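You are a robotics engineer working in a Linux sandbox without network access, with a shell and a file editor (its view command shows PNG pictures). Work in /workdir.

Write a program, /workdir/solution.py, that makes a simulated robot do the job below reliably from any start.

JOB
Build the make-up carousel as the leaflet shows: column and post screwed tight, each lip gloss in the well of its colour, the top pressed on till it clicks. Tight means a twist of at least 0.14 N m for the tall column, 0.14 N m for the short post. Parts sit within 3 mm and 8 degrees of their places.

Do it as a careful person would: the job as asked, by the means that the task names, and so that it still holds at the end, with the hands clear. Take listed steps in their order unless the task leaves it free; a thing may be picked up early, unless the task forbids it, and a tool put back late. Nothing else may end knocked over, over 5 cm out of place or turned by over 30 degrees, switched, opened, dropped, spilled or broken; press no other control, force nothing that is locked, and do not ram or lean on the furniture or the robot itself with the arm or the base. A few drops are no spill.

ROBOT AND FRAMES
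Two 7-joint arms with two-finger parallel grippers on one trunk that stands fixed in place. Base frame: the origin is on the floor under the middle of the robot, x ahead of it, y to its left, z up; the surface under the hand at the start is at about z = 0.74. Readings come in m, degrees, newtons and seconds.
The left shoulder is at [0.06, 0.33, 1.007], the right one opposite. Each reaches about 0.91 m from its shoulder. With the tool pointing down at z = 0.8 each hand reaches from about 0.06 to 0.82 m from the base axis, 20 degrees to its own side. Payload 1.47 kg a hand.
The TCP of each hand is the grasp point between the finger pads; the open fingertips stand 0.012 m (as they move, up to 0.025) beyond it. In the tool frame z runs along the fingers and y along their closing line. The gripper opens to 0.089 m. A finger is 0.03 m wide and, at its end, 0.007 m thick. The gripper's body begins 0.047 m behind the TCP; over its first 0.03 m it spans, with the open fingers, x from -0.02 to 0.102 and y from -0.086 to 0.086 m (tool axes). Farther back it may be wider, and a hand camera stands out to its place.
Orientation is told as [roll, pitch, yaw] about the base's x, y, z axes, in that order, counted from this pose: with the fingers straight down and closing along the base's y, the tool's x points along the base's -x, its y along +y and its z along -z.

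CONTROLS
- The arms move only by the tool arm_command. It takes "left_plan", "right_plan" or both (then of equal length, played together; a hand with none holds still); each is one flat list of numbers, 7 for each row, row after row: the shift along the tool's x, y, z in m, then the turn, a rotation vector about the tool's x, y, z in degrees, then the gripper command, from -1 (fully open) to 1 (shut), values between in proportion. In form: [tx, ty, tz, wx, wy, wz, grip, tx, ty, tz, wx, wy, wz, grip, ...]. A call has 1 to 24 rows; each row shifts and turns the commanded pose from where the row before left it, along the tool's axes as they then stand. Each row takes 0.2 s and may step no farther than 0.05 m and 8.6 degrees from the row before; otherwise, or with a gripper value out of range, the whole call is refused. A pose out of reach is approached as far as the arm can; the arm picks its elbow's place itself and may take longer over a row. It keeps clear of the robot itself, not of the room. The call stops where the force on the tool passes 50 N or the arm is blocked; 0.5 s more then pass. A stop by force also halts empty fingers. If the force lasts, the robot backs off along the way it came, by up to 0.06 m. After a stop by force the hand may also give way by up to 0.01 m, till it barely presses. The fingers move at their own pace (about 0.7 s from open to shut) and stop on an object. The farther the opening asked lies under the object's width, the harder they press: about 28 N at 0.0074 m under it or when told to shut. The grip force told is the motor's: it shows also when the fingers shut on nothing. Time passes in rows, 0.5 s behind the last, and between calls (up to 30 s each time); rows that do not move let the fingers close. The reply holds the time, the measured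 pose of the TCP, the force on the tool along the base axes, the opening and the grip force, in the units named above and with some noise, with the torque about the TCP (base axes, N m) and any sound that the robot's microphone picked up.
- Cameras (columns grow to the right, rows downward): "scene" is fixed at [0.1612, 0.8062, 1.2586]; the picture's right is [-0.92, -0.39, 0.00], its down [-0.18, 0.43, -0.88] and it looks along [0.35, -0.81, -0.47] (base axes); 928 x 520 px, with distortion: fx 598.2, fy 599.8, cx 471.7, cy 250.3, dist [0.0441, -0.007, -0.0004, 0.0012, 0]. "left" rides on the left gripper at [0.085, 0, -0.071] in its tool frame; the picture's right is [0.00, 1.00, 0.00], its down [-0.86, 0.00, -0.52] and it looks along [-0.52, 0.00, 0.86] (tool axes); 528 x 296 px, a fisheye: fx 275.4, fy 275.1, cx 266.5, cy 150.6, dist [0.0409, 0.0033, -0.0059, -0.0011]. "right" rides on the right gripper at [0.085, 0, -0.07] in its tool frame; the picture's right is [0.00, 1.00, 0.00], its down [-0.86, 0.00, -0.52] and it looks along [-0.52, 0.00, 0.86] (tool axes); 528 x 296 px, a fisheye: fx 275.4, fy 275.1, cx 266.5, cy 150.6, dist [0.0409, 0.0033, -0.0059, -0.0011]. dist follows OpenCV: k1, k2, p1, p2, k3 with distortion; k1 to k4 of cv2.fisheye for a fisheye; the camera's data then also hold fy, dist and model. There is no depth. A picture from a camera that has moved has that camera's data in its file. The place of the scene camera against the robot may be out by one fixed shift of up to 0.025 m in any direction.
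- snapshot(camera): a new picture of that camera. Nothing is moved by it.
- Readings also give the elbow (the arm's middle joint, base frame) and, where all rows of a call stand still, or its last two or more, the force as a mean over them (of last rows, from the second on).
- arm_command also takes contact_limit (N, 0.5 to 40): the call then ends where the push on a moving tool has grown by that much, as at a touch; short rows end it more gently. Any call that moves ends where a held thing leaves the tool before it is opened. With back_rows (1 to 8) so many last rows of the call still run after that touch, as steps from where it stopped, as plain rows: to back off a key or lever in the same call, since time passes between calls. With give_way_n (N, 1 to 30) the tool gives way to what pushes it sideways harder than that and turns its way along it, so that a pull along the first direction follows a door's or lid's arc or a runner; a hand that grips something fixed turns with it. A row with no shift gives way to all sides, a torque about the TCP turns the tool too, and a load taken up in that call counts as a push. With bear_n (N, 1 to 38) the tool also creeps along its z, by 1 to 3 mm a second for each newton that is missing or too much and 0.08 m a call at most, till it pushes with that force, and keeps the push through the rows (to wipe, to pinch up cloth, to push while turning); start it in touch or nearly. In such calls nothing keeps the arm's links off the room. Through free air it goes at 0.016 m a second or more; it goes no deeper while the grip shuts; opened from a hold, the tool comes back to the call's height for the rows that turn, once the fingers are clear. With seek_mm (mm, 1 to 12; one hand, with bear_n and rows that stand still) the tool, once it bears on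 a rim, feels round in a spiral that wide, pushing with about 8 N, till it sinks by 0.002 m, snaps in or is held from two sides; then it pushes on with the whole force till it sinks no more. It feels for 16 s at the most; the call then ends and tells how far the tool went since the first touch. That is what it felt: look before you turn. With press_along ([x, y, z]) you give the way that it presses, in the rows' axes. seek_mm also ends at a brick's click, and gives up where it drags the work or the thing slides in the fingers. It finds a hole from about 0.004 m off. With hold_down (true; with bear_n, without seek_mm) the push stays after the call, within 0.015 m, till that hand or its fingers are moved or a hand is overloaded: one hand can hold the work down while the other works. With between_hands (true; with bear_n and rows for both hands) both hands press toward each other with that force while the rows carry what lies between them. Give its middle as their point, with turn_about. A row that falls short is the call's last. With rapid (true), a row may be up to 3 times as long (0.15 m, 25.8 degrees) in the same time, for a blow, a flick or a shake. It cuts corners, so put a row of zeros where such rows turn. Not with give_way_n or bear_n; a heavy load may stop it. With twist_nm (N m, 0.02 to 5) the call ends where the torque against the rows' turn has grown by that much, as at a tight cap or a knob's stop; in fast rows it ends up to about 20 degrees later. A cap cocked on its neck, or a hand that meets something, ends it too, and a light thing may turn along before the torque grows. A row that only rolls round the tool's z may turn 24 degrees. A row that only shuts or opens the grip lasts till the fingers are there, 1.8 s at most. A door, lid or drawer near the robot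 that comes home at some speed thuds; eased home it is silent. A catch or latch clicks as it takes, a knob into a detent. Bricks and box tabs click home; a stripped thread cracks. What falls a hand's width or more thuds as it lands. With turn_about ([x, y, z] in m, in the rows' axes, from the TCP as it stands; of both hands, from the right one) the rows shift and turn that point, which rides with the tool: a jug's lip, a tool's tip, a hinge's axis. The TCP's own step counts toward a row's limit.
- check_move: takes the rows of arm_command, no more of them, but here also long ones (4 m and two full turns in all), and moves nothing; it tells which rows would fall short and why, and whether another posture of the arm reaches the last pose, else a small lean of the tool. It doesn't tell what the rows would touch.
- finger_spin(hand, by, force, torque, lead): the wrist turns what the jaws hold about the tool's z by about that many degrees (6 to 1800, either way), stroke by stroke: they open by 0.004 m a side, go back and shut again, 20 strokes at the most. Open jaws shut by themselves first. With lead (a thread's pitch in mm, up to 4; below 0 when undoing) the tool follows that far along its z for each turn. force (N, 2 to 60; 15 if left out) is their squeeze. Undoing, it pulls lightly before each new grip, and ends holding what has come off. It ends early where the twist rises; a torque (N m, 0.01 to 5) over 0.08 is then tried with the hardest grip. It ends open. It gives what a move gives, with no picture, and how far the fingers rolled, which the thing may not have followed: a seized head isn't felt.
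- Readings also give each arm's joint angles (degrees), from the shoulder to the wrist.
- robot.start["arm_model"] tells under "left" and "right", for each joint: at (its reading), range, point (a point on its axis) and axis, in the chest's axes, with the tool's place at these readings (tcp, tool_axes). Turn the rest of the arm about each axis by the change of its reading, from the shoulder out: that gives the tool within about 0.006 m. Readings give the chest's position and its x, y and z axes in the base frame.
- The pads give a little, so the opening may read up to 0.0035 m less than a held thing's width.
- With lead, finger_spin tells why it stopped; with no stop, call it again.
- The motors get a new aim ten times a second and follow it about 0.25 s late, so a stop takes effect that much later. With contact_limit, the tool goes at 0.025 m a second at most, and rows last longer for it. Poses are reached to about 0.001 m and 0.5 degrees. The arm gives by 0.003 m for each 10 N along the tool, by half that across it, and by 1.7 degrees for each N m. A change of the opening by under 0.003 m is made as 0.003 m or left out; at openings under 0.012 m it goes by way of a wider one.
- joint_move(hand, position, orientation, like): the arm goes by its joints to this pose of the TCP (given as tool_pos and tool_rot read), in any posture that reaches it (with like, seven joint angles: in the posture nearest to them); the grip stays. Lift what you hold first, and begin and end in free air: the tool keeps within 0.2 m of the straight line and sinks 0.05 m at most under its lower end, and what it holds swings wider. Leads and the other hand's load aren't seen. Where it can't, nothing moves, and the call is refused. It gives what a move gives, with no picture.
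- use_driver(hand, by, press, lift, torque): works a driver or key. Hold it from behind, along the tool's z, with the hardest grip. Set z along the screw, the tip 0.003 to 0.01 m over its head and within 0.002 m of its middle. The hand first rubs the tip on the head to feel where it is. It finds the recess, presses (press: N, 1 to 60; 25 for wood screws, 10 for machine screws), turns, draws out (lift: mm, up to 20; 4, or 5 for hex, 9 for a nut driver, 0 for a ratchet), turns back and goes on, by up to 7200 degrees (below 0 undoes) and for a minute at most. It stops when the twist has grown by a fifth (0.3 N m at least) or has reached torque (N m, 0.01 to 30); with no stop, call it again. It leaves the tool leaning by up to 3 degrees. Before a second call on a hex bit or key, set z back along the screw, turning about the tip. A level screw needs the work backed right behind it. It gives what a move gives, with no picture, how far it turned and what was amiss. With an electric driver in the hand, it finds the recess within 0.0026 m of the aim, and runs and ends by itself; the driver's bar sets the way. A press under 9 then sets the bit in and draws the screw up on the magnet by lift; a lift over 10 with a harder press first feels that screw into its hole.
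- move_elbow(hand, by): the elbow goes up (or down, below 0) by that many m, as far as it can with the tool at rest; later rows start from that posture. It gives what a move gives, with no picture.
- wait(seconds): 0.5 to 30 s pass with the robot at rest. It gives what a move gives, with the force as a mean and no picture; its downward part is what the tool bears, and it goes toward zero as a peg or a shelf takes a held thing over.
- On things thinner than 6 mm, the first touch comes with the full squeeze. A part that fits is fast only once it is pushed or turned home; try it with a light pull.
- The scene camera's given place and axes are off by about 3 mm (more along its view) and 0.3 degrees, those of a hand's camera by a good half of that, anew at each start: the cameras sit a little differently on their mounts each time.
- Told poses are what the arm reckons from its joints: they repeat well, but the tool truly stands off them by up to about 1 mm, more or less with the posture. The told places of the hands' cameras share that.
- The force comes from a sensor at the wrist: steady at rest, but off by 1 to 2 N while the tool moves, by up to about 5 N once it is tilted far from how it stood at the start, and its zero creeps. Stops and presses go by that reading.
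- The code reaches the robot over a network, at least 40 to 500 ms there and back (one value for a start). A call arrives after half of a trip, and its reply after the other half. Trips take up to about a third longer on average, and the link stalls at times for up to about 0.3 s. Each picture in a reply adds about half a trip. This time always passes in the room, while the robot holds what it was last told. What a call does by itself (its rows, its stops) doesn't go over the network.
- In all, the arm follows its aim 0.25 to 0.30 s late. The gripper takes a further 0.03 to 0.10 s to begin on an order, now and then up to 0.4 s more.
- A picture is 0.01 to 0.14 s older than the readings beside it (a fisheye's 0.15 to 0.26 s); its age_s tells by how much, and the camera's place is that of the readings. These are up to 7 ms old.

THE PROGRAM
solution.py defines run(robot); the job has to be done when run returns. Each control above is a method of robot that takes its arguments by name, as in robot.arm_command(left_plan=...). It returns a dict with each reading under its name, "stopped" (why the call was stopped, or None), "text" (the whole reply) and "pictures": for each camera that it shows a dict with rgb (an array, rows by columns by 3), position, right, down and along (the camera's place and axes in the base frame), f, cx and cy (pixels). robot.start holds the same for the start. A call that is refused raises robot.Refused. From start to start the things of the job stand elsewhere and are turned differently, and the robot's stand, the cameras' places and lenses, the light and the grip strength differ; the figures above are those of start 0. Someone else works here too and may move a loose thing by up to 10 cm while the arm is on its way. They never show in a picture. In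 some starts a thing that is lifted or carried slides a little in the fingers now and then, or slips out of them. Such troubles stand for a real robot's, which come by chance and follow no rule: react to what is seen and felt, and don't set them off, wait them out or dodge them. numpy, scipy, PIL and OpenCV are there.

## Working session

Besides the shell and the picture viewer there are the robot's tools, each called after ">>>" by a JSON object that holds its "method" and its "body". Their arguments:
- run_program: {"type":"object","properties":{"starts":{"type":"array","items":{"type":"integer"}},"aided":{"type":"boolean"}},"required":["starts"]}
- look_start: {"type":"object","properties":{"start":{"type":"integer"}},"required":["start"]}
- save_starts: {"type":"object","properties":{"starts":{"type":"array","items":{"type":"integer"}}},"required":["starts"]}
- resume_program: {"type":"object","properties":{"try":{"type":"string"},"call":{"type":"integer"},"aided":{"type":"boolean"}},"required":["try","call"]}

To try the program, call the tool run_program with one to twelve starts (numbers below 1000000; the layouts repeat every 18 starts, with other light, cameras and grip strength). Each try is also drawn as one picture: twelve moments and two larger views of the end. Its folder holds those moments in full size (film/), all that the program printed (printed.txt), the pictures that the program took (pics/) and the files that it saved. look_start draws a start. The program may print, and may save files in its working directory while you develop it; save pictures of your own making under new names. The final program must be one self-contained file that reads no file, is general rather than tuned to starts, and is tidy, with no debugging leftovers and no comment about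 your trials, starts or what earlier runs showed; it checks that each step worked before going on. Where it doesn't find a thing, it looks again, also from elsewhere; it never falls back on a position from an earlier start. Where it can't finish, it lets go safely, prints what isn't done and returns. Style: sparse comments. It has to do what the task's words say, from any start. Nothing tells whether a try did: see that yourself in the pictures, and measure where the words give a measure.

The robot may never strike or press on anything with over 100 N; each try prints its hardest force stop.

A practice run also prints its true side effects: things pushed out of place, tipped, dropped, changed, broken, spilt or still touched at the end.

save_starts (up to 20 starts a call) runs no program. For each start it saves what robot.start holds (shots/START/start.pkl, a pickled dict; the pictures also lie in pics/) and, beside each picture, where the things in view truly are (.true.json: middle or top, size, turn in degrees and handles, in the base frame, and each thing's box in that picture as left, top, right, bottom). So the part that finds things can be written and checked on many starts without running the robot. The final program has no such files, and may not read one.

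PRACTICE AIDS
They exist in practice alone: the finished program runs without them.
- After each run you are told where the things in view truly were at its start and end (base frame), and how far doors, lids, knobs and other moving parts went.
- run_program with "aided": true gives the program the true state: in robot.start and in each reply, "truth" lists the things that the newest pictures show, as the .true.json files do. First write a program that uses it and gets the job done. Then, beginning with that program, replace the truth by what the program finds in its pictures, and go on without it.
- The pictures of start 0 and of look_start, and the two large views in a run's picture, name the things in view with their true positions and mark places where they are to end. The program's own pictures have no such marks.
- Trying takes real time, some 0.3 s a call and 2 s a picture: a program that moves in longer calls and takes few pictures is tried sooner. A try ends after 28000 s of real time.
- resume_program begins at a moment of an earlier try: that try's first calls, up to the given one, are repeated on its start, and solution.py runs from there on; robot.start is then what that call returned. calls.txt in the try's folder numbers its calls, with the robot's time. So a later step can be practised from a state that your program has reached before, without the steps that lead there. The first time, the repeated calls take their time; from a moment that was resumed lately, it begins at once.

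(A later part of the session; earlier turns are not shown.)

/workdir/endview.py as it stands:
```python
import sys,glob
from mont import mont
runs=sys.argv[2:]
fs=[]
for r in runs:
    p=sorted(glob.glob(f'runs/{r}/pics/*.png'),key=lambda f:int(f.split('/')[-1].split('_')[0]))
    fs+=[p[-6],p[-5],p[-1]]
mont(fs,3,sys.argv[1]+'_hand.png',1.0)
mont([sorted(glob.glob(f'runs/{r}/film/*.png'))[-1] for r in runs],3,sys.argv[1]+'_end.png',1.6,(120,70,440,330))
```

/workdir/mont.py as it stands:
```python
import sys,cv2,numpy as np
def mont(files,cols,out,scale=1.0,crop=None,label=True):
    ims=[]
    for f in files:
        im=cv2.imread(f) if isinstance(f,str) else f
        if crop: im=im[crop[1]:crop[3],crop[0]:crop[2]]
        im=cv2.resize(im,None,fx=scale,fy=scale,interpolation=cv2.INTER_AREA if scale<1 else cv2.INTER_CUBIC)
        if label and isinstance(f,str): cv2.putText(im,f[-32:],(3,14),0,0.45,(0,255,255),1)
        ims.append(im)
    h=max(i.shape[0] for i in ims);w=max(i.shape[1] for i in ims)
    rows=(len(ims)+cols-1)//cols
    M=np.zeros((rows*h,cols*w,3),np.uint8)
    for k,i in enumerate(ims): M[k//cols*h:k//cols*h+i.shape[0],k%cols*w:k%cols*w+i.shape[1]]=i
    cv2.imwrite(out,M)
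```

```bash
cd /workdir && sed -n 1,181p src/2_find.py; sed -n 218,296p src/2_find.py; sed -n 329,344p src/2_find.py
```

```text
# ---------------------------------------------------------------- finding things on the table

CELL = 0.0025
ORIGIN = np.array([0.22, -0.80])
GRID = ORIGIN + CELL * np.stack(np.meshgrid(np.arange(320), np.arange(640), indexing="ij"), -1)
BARE = np.zeros(GRID.shape[:2], np.float32)
DECKS = ("large deck", "small deck")
PEG_H, RACK_H = 0.008, 0.006
# The least score at which a part counts as seen.
SURE = {"large deck": 0.22, "small deck": 0.25, "foot": 0.3, "ring": 0.35, "column": 0.33, "post": 0.42, "top": 0.45,
        "pot": 0.35, "divider": 0.42, **dict.fromkeys(GLOSSES, 0.3)}


class Part:
    def __init__(self, kind, T, score=1.0):
        self.kind, self.T, self.score, self.shape = kind, T, score, SHAPES[kind]
        self.on = self.wells = None
        self.slides, self.tried = 0, []

    @property
    def middle(self):
        return apply(self.T, [0, 0, self.shape.height / 2])

    @property
    def sure(self):
        return self.score > SURE[self.kind]

    @property
    def upright(self):
        return self.T[2, 2] > 0.8

    @property
    def corners(self):
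        return apply(self.T, self.shape.corners)

    def __str__(self):
        return f"{self.kind} lip gloss" if self.kind in GLOSSES else self.kind


def cells(xy):
    index = np.round((np.asarray(xy)[..., :2] - ORIGIN) / CELL).astype(int)
    return np.clip(index[..., 0], 0, GRID.shape[0] - 1), np.clip(index[..., 1], 0, GRID.shape[1] - 1)


def disc(radius):
    n = int(np.ceil(radius / CELL))
    return (np.hypot(*np.mgrid[-n:n + 1, -n:n + 1]) * CELL <= radius + 1e-9).astype(np.uint8)


def footprint(points):
    hull = cv2.convexHull(np.round((points[:, 1::-1] - ORIGIN[::-1]) / CELL * 8).astype(np.int32))
    return cv2.fillConvexPoly(np.zeros(GRID.shape[:2], np.uint8), hull, 1, shift=3)


def distances(mask):
    """How far each cell is from the mask."""
    return ndimage.distance_transform_edt(mask == 0) * CELL


def cheapest(cost):
    return GRID[np.unravel_index(cost.argmin(), cost.shape)]


def rise(poses, points, heights):
    """How far each pose would have to go up for the points to clear the heights."""
    clouds = (apply(T, points) for T in poses)
    return np.array([(heights[cells(cloud)] + TABLE - cloud[:, 2]).max() for cloud in clouds])


def sharpness(view, points):
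    sight = view.camera[:3, 3] - points
    return np.maximum(sight[..., 2], 0) / norm(sight) ** 3


def plan_views(views, images, height):
    """Pictures laid out on a level plane, each with the weight of its cells."""
    for view, image in zip(views, images):
        if view.cache.get("plan", [None])[0] != height:
            points = np.dstack([GRID, np.full(GRID.shape[:2], TABLE + height)])
            view.cache["plan"] = height, np.float32(view.project(points)), np.float32(sharpness(view, points))
        _, uv, weight = view.cache["plan"]
        yield view.sample(image, uv), view.sample(view.clear, uv) * weight


def blend(views, images, height):
    layers = list(plan_views(views, images, height))
    return sum(image * weight for image, weight in layers) / (sum(weight for _, weight in layers) + 0.5)


def vote(views, colour, height):
    return blend(views, [view.mask(colour) for view in views], height)


def peaks(score, spacing, least, most):
    found, score = [], score.copy()
    while len(found) < most and score.max() > least:
        found.append(cheapest(-score))
        score[norm(GRID - found[-1]) < spacing] = -np.inf
    return found


def band(image, r0, r1):
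    kernel = disc(r1).astype(np.float32)
    if r0:
        kernel -= np.pad(disc(r0), (len(kernel) - len(disc(r0))) // 2)
    return cv2.filter2D(np.float32(image), -1, kernel / kernel.sum())


def circles(views, r, height):
    """How well the edges in the pictures follow a circle round each cell."""
    total, count = 0, 0.5
    for image, weight in plan_views(views, [view.shade() for view in views], height):
        slope, weight = np.tensordot([1, 1j], np.gradient(image), 1), cv2.erode(weight, disc(CELL))
        total, count = total + weight * slope ** 2 / (abs(slope) ** 2 + 0.001), count + weight
    n = int(r / CELL) + 4
    way = np.tensordot([1, 1j], np.mgrid[-n:n + 1, -n:n + 1], 1) * CELL
    rim = np.exp(-((abs(way) - r) / CELL) ** 2)
    kernel = np.exp(2j * np.angle(way)) * rim / rim.sum()
    return sum(cv2.filter2D(np.float32(f(total / count)), -1, np.float32(f(kernel))) for f in (np.real, np.imag))


def best_views(views, point, count=3):
    point = np.array(point)
    around = point + np.c_[ring_of(0.025, 8), np.zeros(8)]
    merit = [sharpness(view, point) * view.sample(view.clear, view.project(around)).mean() ** 2 for view in views]
    return [views[i] for i in np.argsort(merit)[::-1][:count] if merit[i] > 0.25 * max(merit)]


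def candidates(kind, views, level=0.0):
    """Places where the colours or edges suggest a part of this kind, so high over the table."""
    if kind == "ring":
        grey = [view.shade() for view in views]
        lines = [np.minimum(abs(image - cv2.GaussianBlur(image, (0, 0), 2.5)), 0.08) / 0.08 for image in grey]
        lines, bare = blend(views, lines, level + 0.008), vote(views, "table", level + 0.008)
        plain = (band(bare, 0.02, 0.03) > 0.6) & (band(bare, 0, 0.017) > 0.2) | (level > 0)
        return peaks(plain * (np.minimum(band(lines, 0, 0.011), band(lines, 0.011, 0.017)) - band(lines, 0.022, 0.03)),
                     0.02, 0.05, 14)
    if kind == "foot" or kind in DECKS:
        return peaks(circles(views, SHAPES[kind].radius - MM, level + SHAPES[kind].solids[0][-1, 2]), 0.04, 0.25, 4)
    colour, r = SHAPES[kind].hulls[0][1], min(SHAPES[kind].radius, 0.02)
    return peaks(band(vote(views, colour, level + 0.015), 0, r), 0.03, 0.15, 14 if colour in ("pink", "brass") else 6)


def postures(kind, fallen):
    """Resting poses about the part's middle, with the turns to try."""
    shape = SHAPES[kind]
    turns = range(0, shape.period, 10) if kind in GLOSSES + ("divider",) else (0,)
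    if kind in ("column", "divider"):
        yield pose(z=PEG_H if kind == "column" else RACK_H), turns
    if fallen or kind not in ("column", "post"):
        yield pose(), turns
    if kind == "post" or (fallen and kind in ("column", "pot", "divider") + GLOSSES):
        rest = pose(0, shape.height / 2, shape.corners[:, 1].max(), roll=90)
        yield rest, range(0, 360, 10)


def well_colours(T, views):
    """The small deck's pose with the red well on its x axis, and the wells' colours counted round from there."""
    angles = np.arange(0, 360, 3)
    walls = [np.c_[placed(np.vstack([box_of(11, 11), ring_of(11, 4)]), WELL_R, a), np.full(8, 16)] * MM for a in angles]
    walls = apply(T, np.array(walls))
    votes = {colour: sum(view.sample(view.mask(colour), view.project(walls)).mean(1) for view in views)
             for colour in GLOSSES}
    _, first, order = max((sum(votes[colour][(i + 30 * k) % 120] for k, colour in enumerate(order)), i, order)
                          for order in itertools.permutations(GLOSSES) if order[0] == "red" for i in range(120))
    return turned(T, angles[first]), order


def mouth(T, views):
    """Above zero where the upper end of a pot's pose looks open, below where it looks shut."""
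    total = 0
    for view in views:
        if between(T[:3, 2], view.camera[:3, 3] - apply(T, UP * 0.046)) < 70:
            rim, inside = (view.project(apply(T, np.c_[ring_of(r, 24), np.full(24, 46)] * MM)) for r in (18.5, 12))
            contrast = abs(view.sample(view.shade(), rim) - view.sample(view.shade(), inside))
            total += (np.minimum(contrast, 0.35) - 0.15) @ (view.sample(view.clear, rim) * view.sample(view.clear, inside))
    return total


    distinct = []
    for part in sorted(found, key=lambda part: -part.score):
        if not taken[cells(part.middle)] and all(norm((part.middle - other.middle)[:2]) > 0.03 for other in distinct):
            distinct.append(part)
    return distinct


def tumbled(shape, views, table):
    """Rough poses, at any height and tilt, in which a shape best covers its colours in the views."""
    random, count, middle = np.random.default_rng(0), 400, UP * shape.height / 2
    edges = random.choice(shape.edges[shape.edges[:, 13] >= 0], 60, replace=False)
    marks, colours = 0.93 * (edges[:, :3] - middle), np.array(list(CHANNELS))[edges[:, 12].astype(int)]
    glows = [{colour: (cv2.GaussianBlur(view.mask(colour), (0, 0), 1.2) - 0.5) * view.clear for colour in colours}
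             for view in views]

    def merit(turn, place):
        points = marks @ turn.as_matrix().transpose(0, 2, 1) + place[:, None]
        total = np.zeros(count)
        for view, glow in zip(views, glows):
            uv = view.project(points)
            spread = uv - uv.mean(1, keepdims=True)
            area = np.sqrt(abs(np.linalg.det(spread.transpose(0, 2, 1) @ spread)))
            total += area * sum(view.sample(glow[colour], uv[:, colours == colour]).sum(1) for colour in glow)
        return np.where(points[..., 2].min(1) > TABLE - 0.002, total, -np.inf)

    levels, coarse = TABLE + np.arange(0.004, 0.17, 0.006), GRID[::2, ::2]
    planes = (np.dstack([coarse, np.full(coarse.shape[:2], z)]) for z in levels)
    votes = ndimage.uniform_filter([sum(view.sample(glow[shape.hulls[0][1]], view.project(plane))
                                        for view, glow in zip(views, glows)) for plane in planes], 3)
    most, level = (np.kron(image, np.ones((2, 2))) for image in (votes.max(0), levels[votes.argmax(0)]))
    for xy in peaks(most * table.top * (table.fixed < 0.03), 0.04, 0.25, 3):
        turn = Rotation.random(count, random)
        place = np.r_[xy, level[cells(xy)]] + random.normal(0, 0.012, (count, 3))
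        score = merit(turn, place)
        for size in 0.96 ** np.arange(70):
            new_turn = Rotation.from_rotvec(random.normal(0, 0.4 * size, (count, 3))) * turn
            new_place = place + random.normal(0, 0.007 * size, (count, 3))
            score = np.r_[score, merit(new_turn, new_place)]
            keep = np.arange(count) + count * (score[count:] > score[:count])
            keep = keep[np.argsort(-score[keep])]
            keep[-count // 20:] = keep[:count // 20]
            turn, place, score = Rotation.concatenate([turn, new_turn])[keep], np.r_[place, new_place][keep], score[keep]
        for k in range(0, count // 2, count // 16):
            T = twist(np.r_[place[k], turn[k].as_rotvec()]) @ pose(*-middle)
            yield from (T, T @ pose(z=2 * shape.hulls[0][0][:, 2].mean(), roll=180))


def perched(kind, views):
    """Rough poses of a pale, flat part that rests on something."""
    for level in (0.006, 0.014, 0.025, 0.045):
        for x, y in candidates(kind, views, level)[:8 if kind == "ring" else 2]:
            T = examine(kind, pose(x, y, TABLE + level), (0,), best_views(views, (x, y, TABLE + level)) or views).T
            yield from (T @ pose(roll=roll, pitch=pitch) for roll, pitch in [(0, 0), *ring_of(12, 6)])


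def detect_askew(kind, views, known, table, heights):
    """The best match for a part that has come to rest on or against something, if there is one."""
    shape, found = SHAPES[kind], []
    if kind in ("ring", "foot") + DECKS:
        views = [view.without([part for part in known if part.kind == kind]) for view in views]
        rough = perched(kind, views)
    else:
        views = [view.without(known, colour=shape.hulls[0][1]) for view in views]
        rough = tumbled(shape, views, table)
    for T in rough:
        part = Part(kind, T)
        near = best_views(views, part.middle)
        if len(near) > 1:
            if kind == "small deck":
                T, part.wells = well_colours(T, near)
                part.shape = small_deck(part.wells)
            part.T, share = fit(part.shape, T, near, (6, 6, 8, 10, 10, 10), pose(*part.middle), (8, 5, 3, 2, 1.5, 1.5))
            part.score = (np.sqrt(share * painted(part.shape, part.T, near)) if part.shape.hulls else share) - 0.05
            resting = part.corners[:, 2].min() > TABLE - 0.003 and rise([part.T], shape.points, heights)[0] > -0.008
            if resting and (kind != "ring" or part.score > 0.7):
                found.append(part)
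    return sorted(found, key=lambda part: -part.score)[:1]


        fixed = cv2.morphologyEx(cv2.morphologyEx(fixed, cv2.MORPH_OPEN, disc(0.005)), cv2.MORPH_CLOSE, disc(0.01))
        labels, count = ndimage.label(fixed)
        low, tall = np.zeros_like(fixed), np.zeros_like(fixed)
        for blob in (footprint(GRID[labels == k + 1]) for k in range(count) if (labels == k + 1).sum() > 240):
            holder = any(blob[cells(part.middle)] for part in parts if part.kind in ("divider", "column"))
            (low if holder else tall)[blob > 0] = 1
        tall[int(GRID.shape[0] * 0.9):] = 1
        self.fixed = np.float32(np.maximum(0.022 * low, tall * np.clip(1.7 * distances(1 - tall) - 0.02, 0.022, 0.25)))

    def heights(self, parts):
        heights = self.fixed.copy()
        for part in parts:
            for corners in part.shape.solids:
                corners = apply(part.T, corners)
                heights = np.maximum(heights, footprint(corners) * np.float32(corners[:, 2].max() - TABLE))
        return heights
```

>>> {"method": "run_program", "body": {"starts": [300,301,302,303,304,305]}}

```text
start 300: the program ran to its end; ended at 1660 s after 729 calls; force stops 0; side effects: none; picture: runs/062_start300/film.png
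truly, at the start (base frame, m): carousel foot middle [0.595, -0.048, 0.773], turned 90.0 degrees; bearing ring middle [0.461, -0.091, 0.744], turned -134.0 degrees; bearing ring middle [0.433, -0.187, 0.744], turned -116.0 degrees; divider middle [0.478, 0.38, 0.768], turned -90.0 degrees; brush pot middle [0.728, 0.145, 0.763], turned -5.0 degrees; divider middle [0.511, 0.38, 0.768], turned -90.0 degrees; brush pot middle [0.691, 0.357, 0.763], turned -7.0 degrees; divider middle [0.55, 0.38, 0.768], turned -90.0 degrees; brush pot middle [0.605, 0.076, 0.763], turned -174.0 degrees; divider middle [0.586, 0.38, 0.768], turned -90.0 degrees; brush pot middle [0.651, 0.436, 0.763], turned 173.0 degrees; lip gloss middle [0.442, -0.321, 0.771], turned 88.0 degrees; lip gloss middle [0.72, -0.024, 0.771], turned 127.0 degrees; lip gloss middle [0.724, 0.019, 0.771], turned -25.0 degrees; lip gloss middle [0.75, -0.138, 0.771], turned 176.0 degrees; large deck middle [0.538, 0.224, 0.754], turned -82.0 degrees
truly, at the end (base frame, m): carousel foot middle [0.471, 0.048, 0.773], turned 60.0 degrees; divider middle [0.416, 0.079, 0.791], turned 150.0 degrees; brush pot middle [0.488, -0.012, 0.792], turned 175.0 degrees; divider middle [0.506, 0.102, 0.791], turned -120.0 degrees; brush pot middle [0.532, 0.064, 0.792], turned -36.0 degrees; divider middle [0.526, 0.015, 0.791], turned -30.0 degrees; brush pot middle [0.411, 0.033, 0.792], turned 36.0 degrees; divider middle [0.441, -0.007, 0.791], turned -120.0 degrees; brush pot middle [0.456, 0.108, 0.792], turned 174.0 degrees; lip gloss middle [0.513, 0.034, 0.904], turned 71.0 degrees; lip gloss middle [0.487, 0.09, 0.904], turned 161.0 degrees; lip gloss middle [0.43, 0.063, 0.904], turned -19.0 degrees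; lip gloss middle [0.457, 0.007, 0.904], turned -110.0 degrees; large deck middle [0.472, 0.049, 0.779], turned -120.0 degrees; small deck middle [0.472, 0.049, 0.883], turned -19.0 degrees; tall column middle [0.471, 0.048, 0.852], turned -44.0 degrees
Trying again: the pot isn't where it should be.
Trying again: the small deck didn't go home.
Trying again: the top slipped out of the fingers.
The carousel is built.

start 301: the program ran to its end; ended at 1641 s after 682 calls; force stops 0; side effects: none; picture: runs/062_start301/film.png
truly, at the start (base frame, m): carousel foot middle [0.51, -0.1, 0.773], turned -90.0 degrees; bearing ring middle [0.343, -0.09, 0.744], turned -53.0 degrees; bearing ring middle [0.401, -0.077, 0.744], turned 176.0 degrees; divider middle [0.378, 0.28, 0.768], turned -90.0 degrees; brush pot middle [0.637, -0.251, 0.763], turned -117.0 degrees; divider middle [0.411, 0.28, 0.768], turned -90.0 degrees; brush pot middle [0.789, 0.088, 0.763], turned 86.0 degrees; divider middle [0.45, 0.28, 0.768], turned -90.0 degrees; brush pot middle [0.699, 0.102, 0.763], turned -43.0 degrees; divider middle [0.486, 0.28, 0.768], turned -90.0 degrees; brush pot middle [0.638, 0.218, 0.763], turned 104.0 degrees; lip gloss middle [0.415, -0.497, 0.771], turned 164.0 degrees; lip gloss middle [0.407, -0.132, 0.771], turned -75.0 degrees; lip gloss middle [0.666, -0.405, 0.771], turned -84.0 degrees; lip gloss middle [0.607, 0.057, 0.771], turned -51.0 degrees; large deck middle [0.46, 0.112, 0.754], turned -89.0 degrees
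truly, at the end (base frame, m): carousel foot middle [0.524, -0.065, 0.773], turned -67.0 degrees; divider middle [0.53, -0.129, 0.791], turned -83.0 degrees; brush pot middle [0.476, -0.027, 0.792], turned -64.0 degrees; divider middle [0.462, -0.071, 0.791], turned -173.0 degrees; brush pot middle [0.486, -0.114, 0.792], turned 138.0 degrees; divider middle [0.589, -0.06, 0.791], turned 7.0 degrees; brush pot middle [0.574, -0.104, 0.792], turned 114.0 degrees; divider middle [0.515, -0.002, 0.791], turned 97.0 degrees; brush pot middle [0.563, -0.016, 0.792], turned 126.0 degrees; lip gloss middle [0.568, -0.068, 0.904], turned -4.0 degrees; lip gloss middle [0.527, -0.022, 0.904], turned -4.0 degrees; lip gloss middle [0.481, -0.063, 0.904], turned -4.0 degrees; lip gloss middle [0.522, -0.11, 0.904], turned -3.0 degrees; large deck middle [0.525, -0.065, 0.779], turned -83.0 degrees; small deck middle [0.525, -0.066, 0.883], turned -4.0 degrees; tall column middle [0.524, -0.065, 0.852], turned -63.0 degrees
The carousel is built.

start 302: the program ran to its end; ended at 1449 s after 668 calls; force stops 0; side effects: none; picture: runs/062_start302/film.png
truly, at the start (base frame, m): carousel foot middle [0.538, -0.136, 0.773], turned -87.0 degrees; bearing ring middle [0.634, 0.083, 0.744], turned -81.0 degrees; bearing ring middle [0.399, -0.225, 0.744], turned 107.0 degrees; divider middle [0.428, 0.23, 0.768], turned -90.0 degrees; brush pot middle [0.637, 0.181, 0.763], turned -102.0 degrees; divider middle [0.461, 0.23, 0.768], turned -90.0 degrees; brush pot middle [0.689, -0.097, 0.763], turned 77.0 degrees; divider middle [0.5, 0.23, 0.768], turned -90.0 degrees; brush pot middle [0.642, 0.302, 0.763], turned 55.0 degrees; divider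 middle [0.536, 0.23, 0.768], turned -90.0 degrees; brush pot middle [0.782, 0.096, 0.763], turned -52.0 degrees; lip gloss middle [0.4, -0.436, 0.771], turned 52.0 degrees; lip gloss middle [0.66, -0.032, 0.771], turned 141.0 degrees; lip gloss middle [0.416, -0.498, 0.771], turned -90.0 degrees; lip gloss middle [0.655, -0.556, 0.771], turned 164.0 degrees; large deck middle [0.478, 0.076, 0.754], turned -84.0 degrees
truly, at the end (base frame, m): carousel foot middle [0.479, -0.109, 0.773], turned -133.0 degrees; bearing ring middle [0.479, -0.11, 0.865], turned -130.0 degrees; divider middle [0.533, -0.143, 0.791], turned -30.0 degrees; brush pot middle [0.419, -0.125, 0.792], turned 92.0 degrees; divider middle [0.513, -0.055, 0.791], turned 60.0 degrees; brush pot middle [0.495, -0.169, 0.792], turned -104.0 degrees; divider middle [0.424, -0.075, 0.791], turned -30.0 degrees; brush pot middle [0.539, -0.093, 0.792], turned 87.0 degrees; divider middle [0.448, -0.165, 0.791], turned -120.0 degrees; brush pot middle [0.463, -0.049, 0.792], turned -81.0 degrees; lip gloss middle [0.445, -0.137, 0.904], turned 129.0 degrees; lip gloss middle [0.507, -0.144, 0.904], turned -142.0 degrees; lip gloss middle [0.513, -0.081, 0.904], turned -140.0 degrees; lip gloss middle [0.451, -0.075, 0.904], turned -51.0 degrees; large deck middle [0.479, -0.109, 0.779], turned -120.0 degrees; small deck middle [0.479, -0.109, 0.883], turned -141.0 degrees
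Trying again: the divider slipped out of the fingers.
The carousel is built.

start 303: the program ran to its end; ended at 1554 s after 700 calls; force stops 0; side effects: none; picture: runs/062_start303/film.png
truly, at the start (base frame, m): carousel foot middle [0.693, -0.166, 0.773], turned 175.0 degrees; bearing ring middle [0.556, -0.12, 0.744], turned -136.0 degrees; bearing ring middle [0.631, -0.332, 0.744], turned -43.0 degrees; divider middle [0.477, 0.28, 0.768], turned -90.0 degrees; brush pot middle [0.751, -0.011, 0.763], turned -117.0 degrees; divider middle [0.511, 0.28, 0.768], turned -90.0 degrees; brush pot middle [0.729, 0.309, 0.763], turned 159.0 degrees; divider middle [0.549, 0.28, 0.768], turned -90.0 degrees; brush pot middle [0.705, 0.155, 0.763], turned 40.0 degrees; divider middle [0.585, 0.28, 0.768], turned -90.0 degrees; brush pot middle [0.456, 0.195, 0.763], turned 48.0 degrees; lip gloss middle [0.492, -0.195, 0.771], turned 176.0 degrees; lip gloss middle [0.449, -0.286, 0.771], turned 51.0 degrees; lip gloss middle [0.566, -0.32, 0.771], turned -114.0 degrees; lip gloss middle [0.774, -0.344, 0.771], turned 179.0 degrees; large deck middle [0.54, 0.047, 0.754], turned -96.0 degrees
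truly, at the end (base frame, m): carousel foot middle [0.466, -0.123, 0.773], turned -170.0 degrees; bearing ring middle [0.467, -0.123, 0.865], turned -14.0 degrees; divider middle [0.484, -0.184, 0.791], turned -76.0 degrees; brush pot middle [0.519, -0.154, 0.792], turned -43.0 degrees; divider middle [0.452, -0.06, 0.791], turned -76.0 degrees; brush pot middle [0.497, -0.07, 0.792], turned -52.0 degrees; divider middle [0.528, -0.105, 0.791], turned 14.0 degrees; brush pot middle [0.434, -0.176, 0.792], turned 25.0 degrees; divider middle [0.403, -0.136, 0.791], turned -166.0 degrees; brush pot middle [0.413, -0.091, 0.792], turned -74.0 degrees; lip gloss middle [0.428, -0.144, 0.904], turned -151.0 degrees; lip gloss middle [0.488, -0.161, 0.904], turned 28.0 degrees; lip gloss middle [0.506, -0.101, 0.904], turned -61.0 degrees; lip gloss middle [0.445, -0.084, 0.904], turned -62.0 degrees; large deck middle [0.466, -0.122, 0.779], turned -76.0 degrees; small deck middle [0.467, -0.123, 0.883], turned -151.0 degrees
The carousel is built.

start 304: the program ran to its end; ended at 1788 s after 743 calls; force stops 0; side effects: none; picture: runs/062_start304/film.png
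truly, at the start (base frame, m): carousel foot middle [0.578, -0.13, 0.773], turned 0.0 degrees; bearing ring middle [0.708, -0.164, 0.744], turned 145.0 degrees; bearing ring middle [0.449, -0.151, 0.744], turned 118.0 degrees; divider middle [0.477, 0.28, 0.768], turned -90.0 degrees; brush pot middle [0.726, -0.234, 0.763], turned -138.0 degrees; divider middle [0.511, 0.28, 0.768], turned -90.0 degrees; brush pot middle [0.712, 0.176, 0.763], turned 128.0 degrees; divider middle [0.549, 0.28, 0.768], turned -90.0 degrees; brush pot middle [0.687, 0.264, 0.763], turned -64.0 degrees; divider middle [0.585, 0.28, 0.768], turned -90.0 degrees; brush pot middle [0.788, 0.297, 0.763], turned 61.0 degrees; lip gloss middle [0.703, -0.348, 0.771], turned -13.0 degrees; lip gloss middle [0.424, -0.369, 0.771], turned -57.0 degrees; lip gloss middle [0.503, -0.536, 0.771], turned -54.0 degrees; lip gloss middle [0.561, -0.014, 0.771], turned -62.0 degrees; large deck middle [0.536, 0.119, 0.754], turned -84.0 degrees
truly, at the end (base frame, m): carousel foot middle [0.466, -0.114, 0.773], turned -2.0 degrees; bearing ring middle [0.466, -0.114, 0.865], turned 173.0 degrees; divider middle [0.422, -0.068, 0.791], turned -45.0 degrees; brush pot middle [0.466, -0.176, 0.792], turned 42.0 degrees; divider middle [0.513, -0.158, 0.791], turned -45.0 degrees; brush pot middle [0.529, -0.114, 0.792], turned 69.0 degrees; divider middle [0.513, -0.07, 0.791], turned 45.0 degrees; brush pot middle [0.465, -0.052, 0.792], turned 148.0 degrees; divider middle [0.423, -0.16, 0.791], turned -135.0 degrees; brush pot middle [0.404, -0.114, 0.792], turned 30.0 degrees; lip gloss middle [0.422, -0.111, 0.904], turned 87.0 degrees; lip gloss middle [0.464, -0.158, 0.904], turned -3.0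 degrees; lip gloss middle [0.51, -0.116, 0.904], turned 87.0 degrees; lip gloss middle [0.468, -0.07, 0.904], turned -2.0 degrees; large deck middle [0.466, -0.114, 0.779], turned -45.0 degrees; small deck middle [0.466, -0.114, 0.883], turned 177.0 degrees
Trying again: the ring slipped out of the fingers.
Trying again: the post has slid in the fingers.
Trying again: the top has slid in the fingers.
The carousel is built.

start 305: the program ran to its end; ended at 1552 s after 689 calls; force stops 0; side effects: none; picture: runs/062_start305/film.png
truly, at the start (base frame, m): carousel foot middle [0.51, -0.1, 0.773], turned -90.0 degrees; bearing ring middle [0.662, -0.054, 0.744], turned -10.0 degrees; bearing ring middle [0.37, -0.057, 0.744], turned 0.0 degrees; divider middle [0.378, 0.28, 0.768], turned -90.0 degrees; brush pot middle [0.685, 0.119, 0.763], turned 93.0 degrees; divider middle [0.411, 0.28, 0.768], turned -90.0 degrees; brush pot middle [0.664, 0.033, 0.763], turned 58.0 degrees; divider middle [0.45, 0.28, 0.768], turned -90.0 degrees; brush pot middle [0.433, 0.368, 0.763], turned -129.0 degrees; divider middle [0.486, 0.28, 0.768], turned -90.0 degrees; brush pot middle [0.556, 0.269, 0.763], turned 170.0 degrees; lip gloss middle [0.361, -0.428, 0.771], turned 19.0 degrees; lip gloss middle [0.635, -0.238, 0.771], turned 112.0 degrees; lip gloss middle [0.65, -0.426, 0.771], turned -3.0 degrees; lip gloss middle [0.698, -0.141, 0.771], turned 107.0 degrees; large deck middle [0.481, 0.086, 0.754], turned -92.0 degrees
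truly, at the end (base frame, m): carousel foot middle [0.438, -0.096, 0.773], turned -143.0 degrees; bearing ring middle [0.438, -0.096, 0.865], turned -84.0 degrees; divider middle [0.464, -0.154, 0.791], turned -64.0 degrees; brush pot middle [0.38, -0.075, 0.792], turned 12.0 degrees; divider middle [0.497, -0.07, 0.791], turned 26.0 degrees; brush pot middle [0.418, -0.154, 0.792], turned 68.0 degrees; divider middle [0.413, -0.037, 0.791], turned 116.0 degrees; brush pot middle [0.497, -0.116, 0.792], turned -176.0 degrees; divider middle [0.38, -0.122, 0.791], turned -154.0 degrees; brush pot middle [0.458, -0.038, 0.792], turned -180.0 degrees; lip gloss middle [0.42, -0.136, 0.904], turned 66.0 degrees; lip gloss middle [0.479, -0.114, 0.904], turned 155.0 degrees; lip gloss middle [0.457, -0.056, 0.904], turned 66.0 degrees; lip gloss middle [0.399, -0.078, 0.904], turned 65.0 degrees; large deck middle [0.439, -0.096, 0.779], turned -64.0 degrees; small deck middle [0.439, -0.096, 0.883], turned -115.0 degrees
The carousel is built.
```

```bash
cd /workdir; python3 endview.py v/e062 062_start30{0,1,2,3,4,5}
```

```text
(no output)
```

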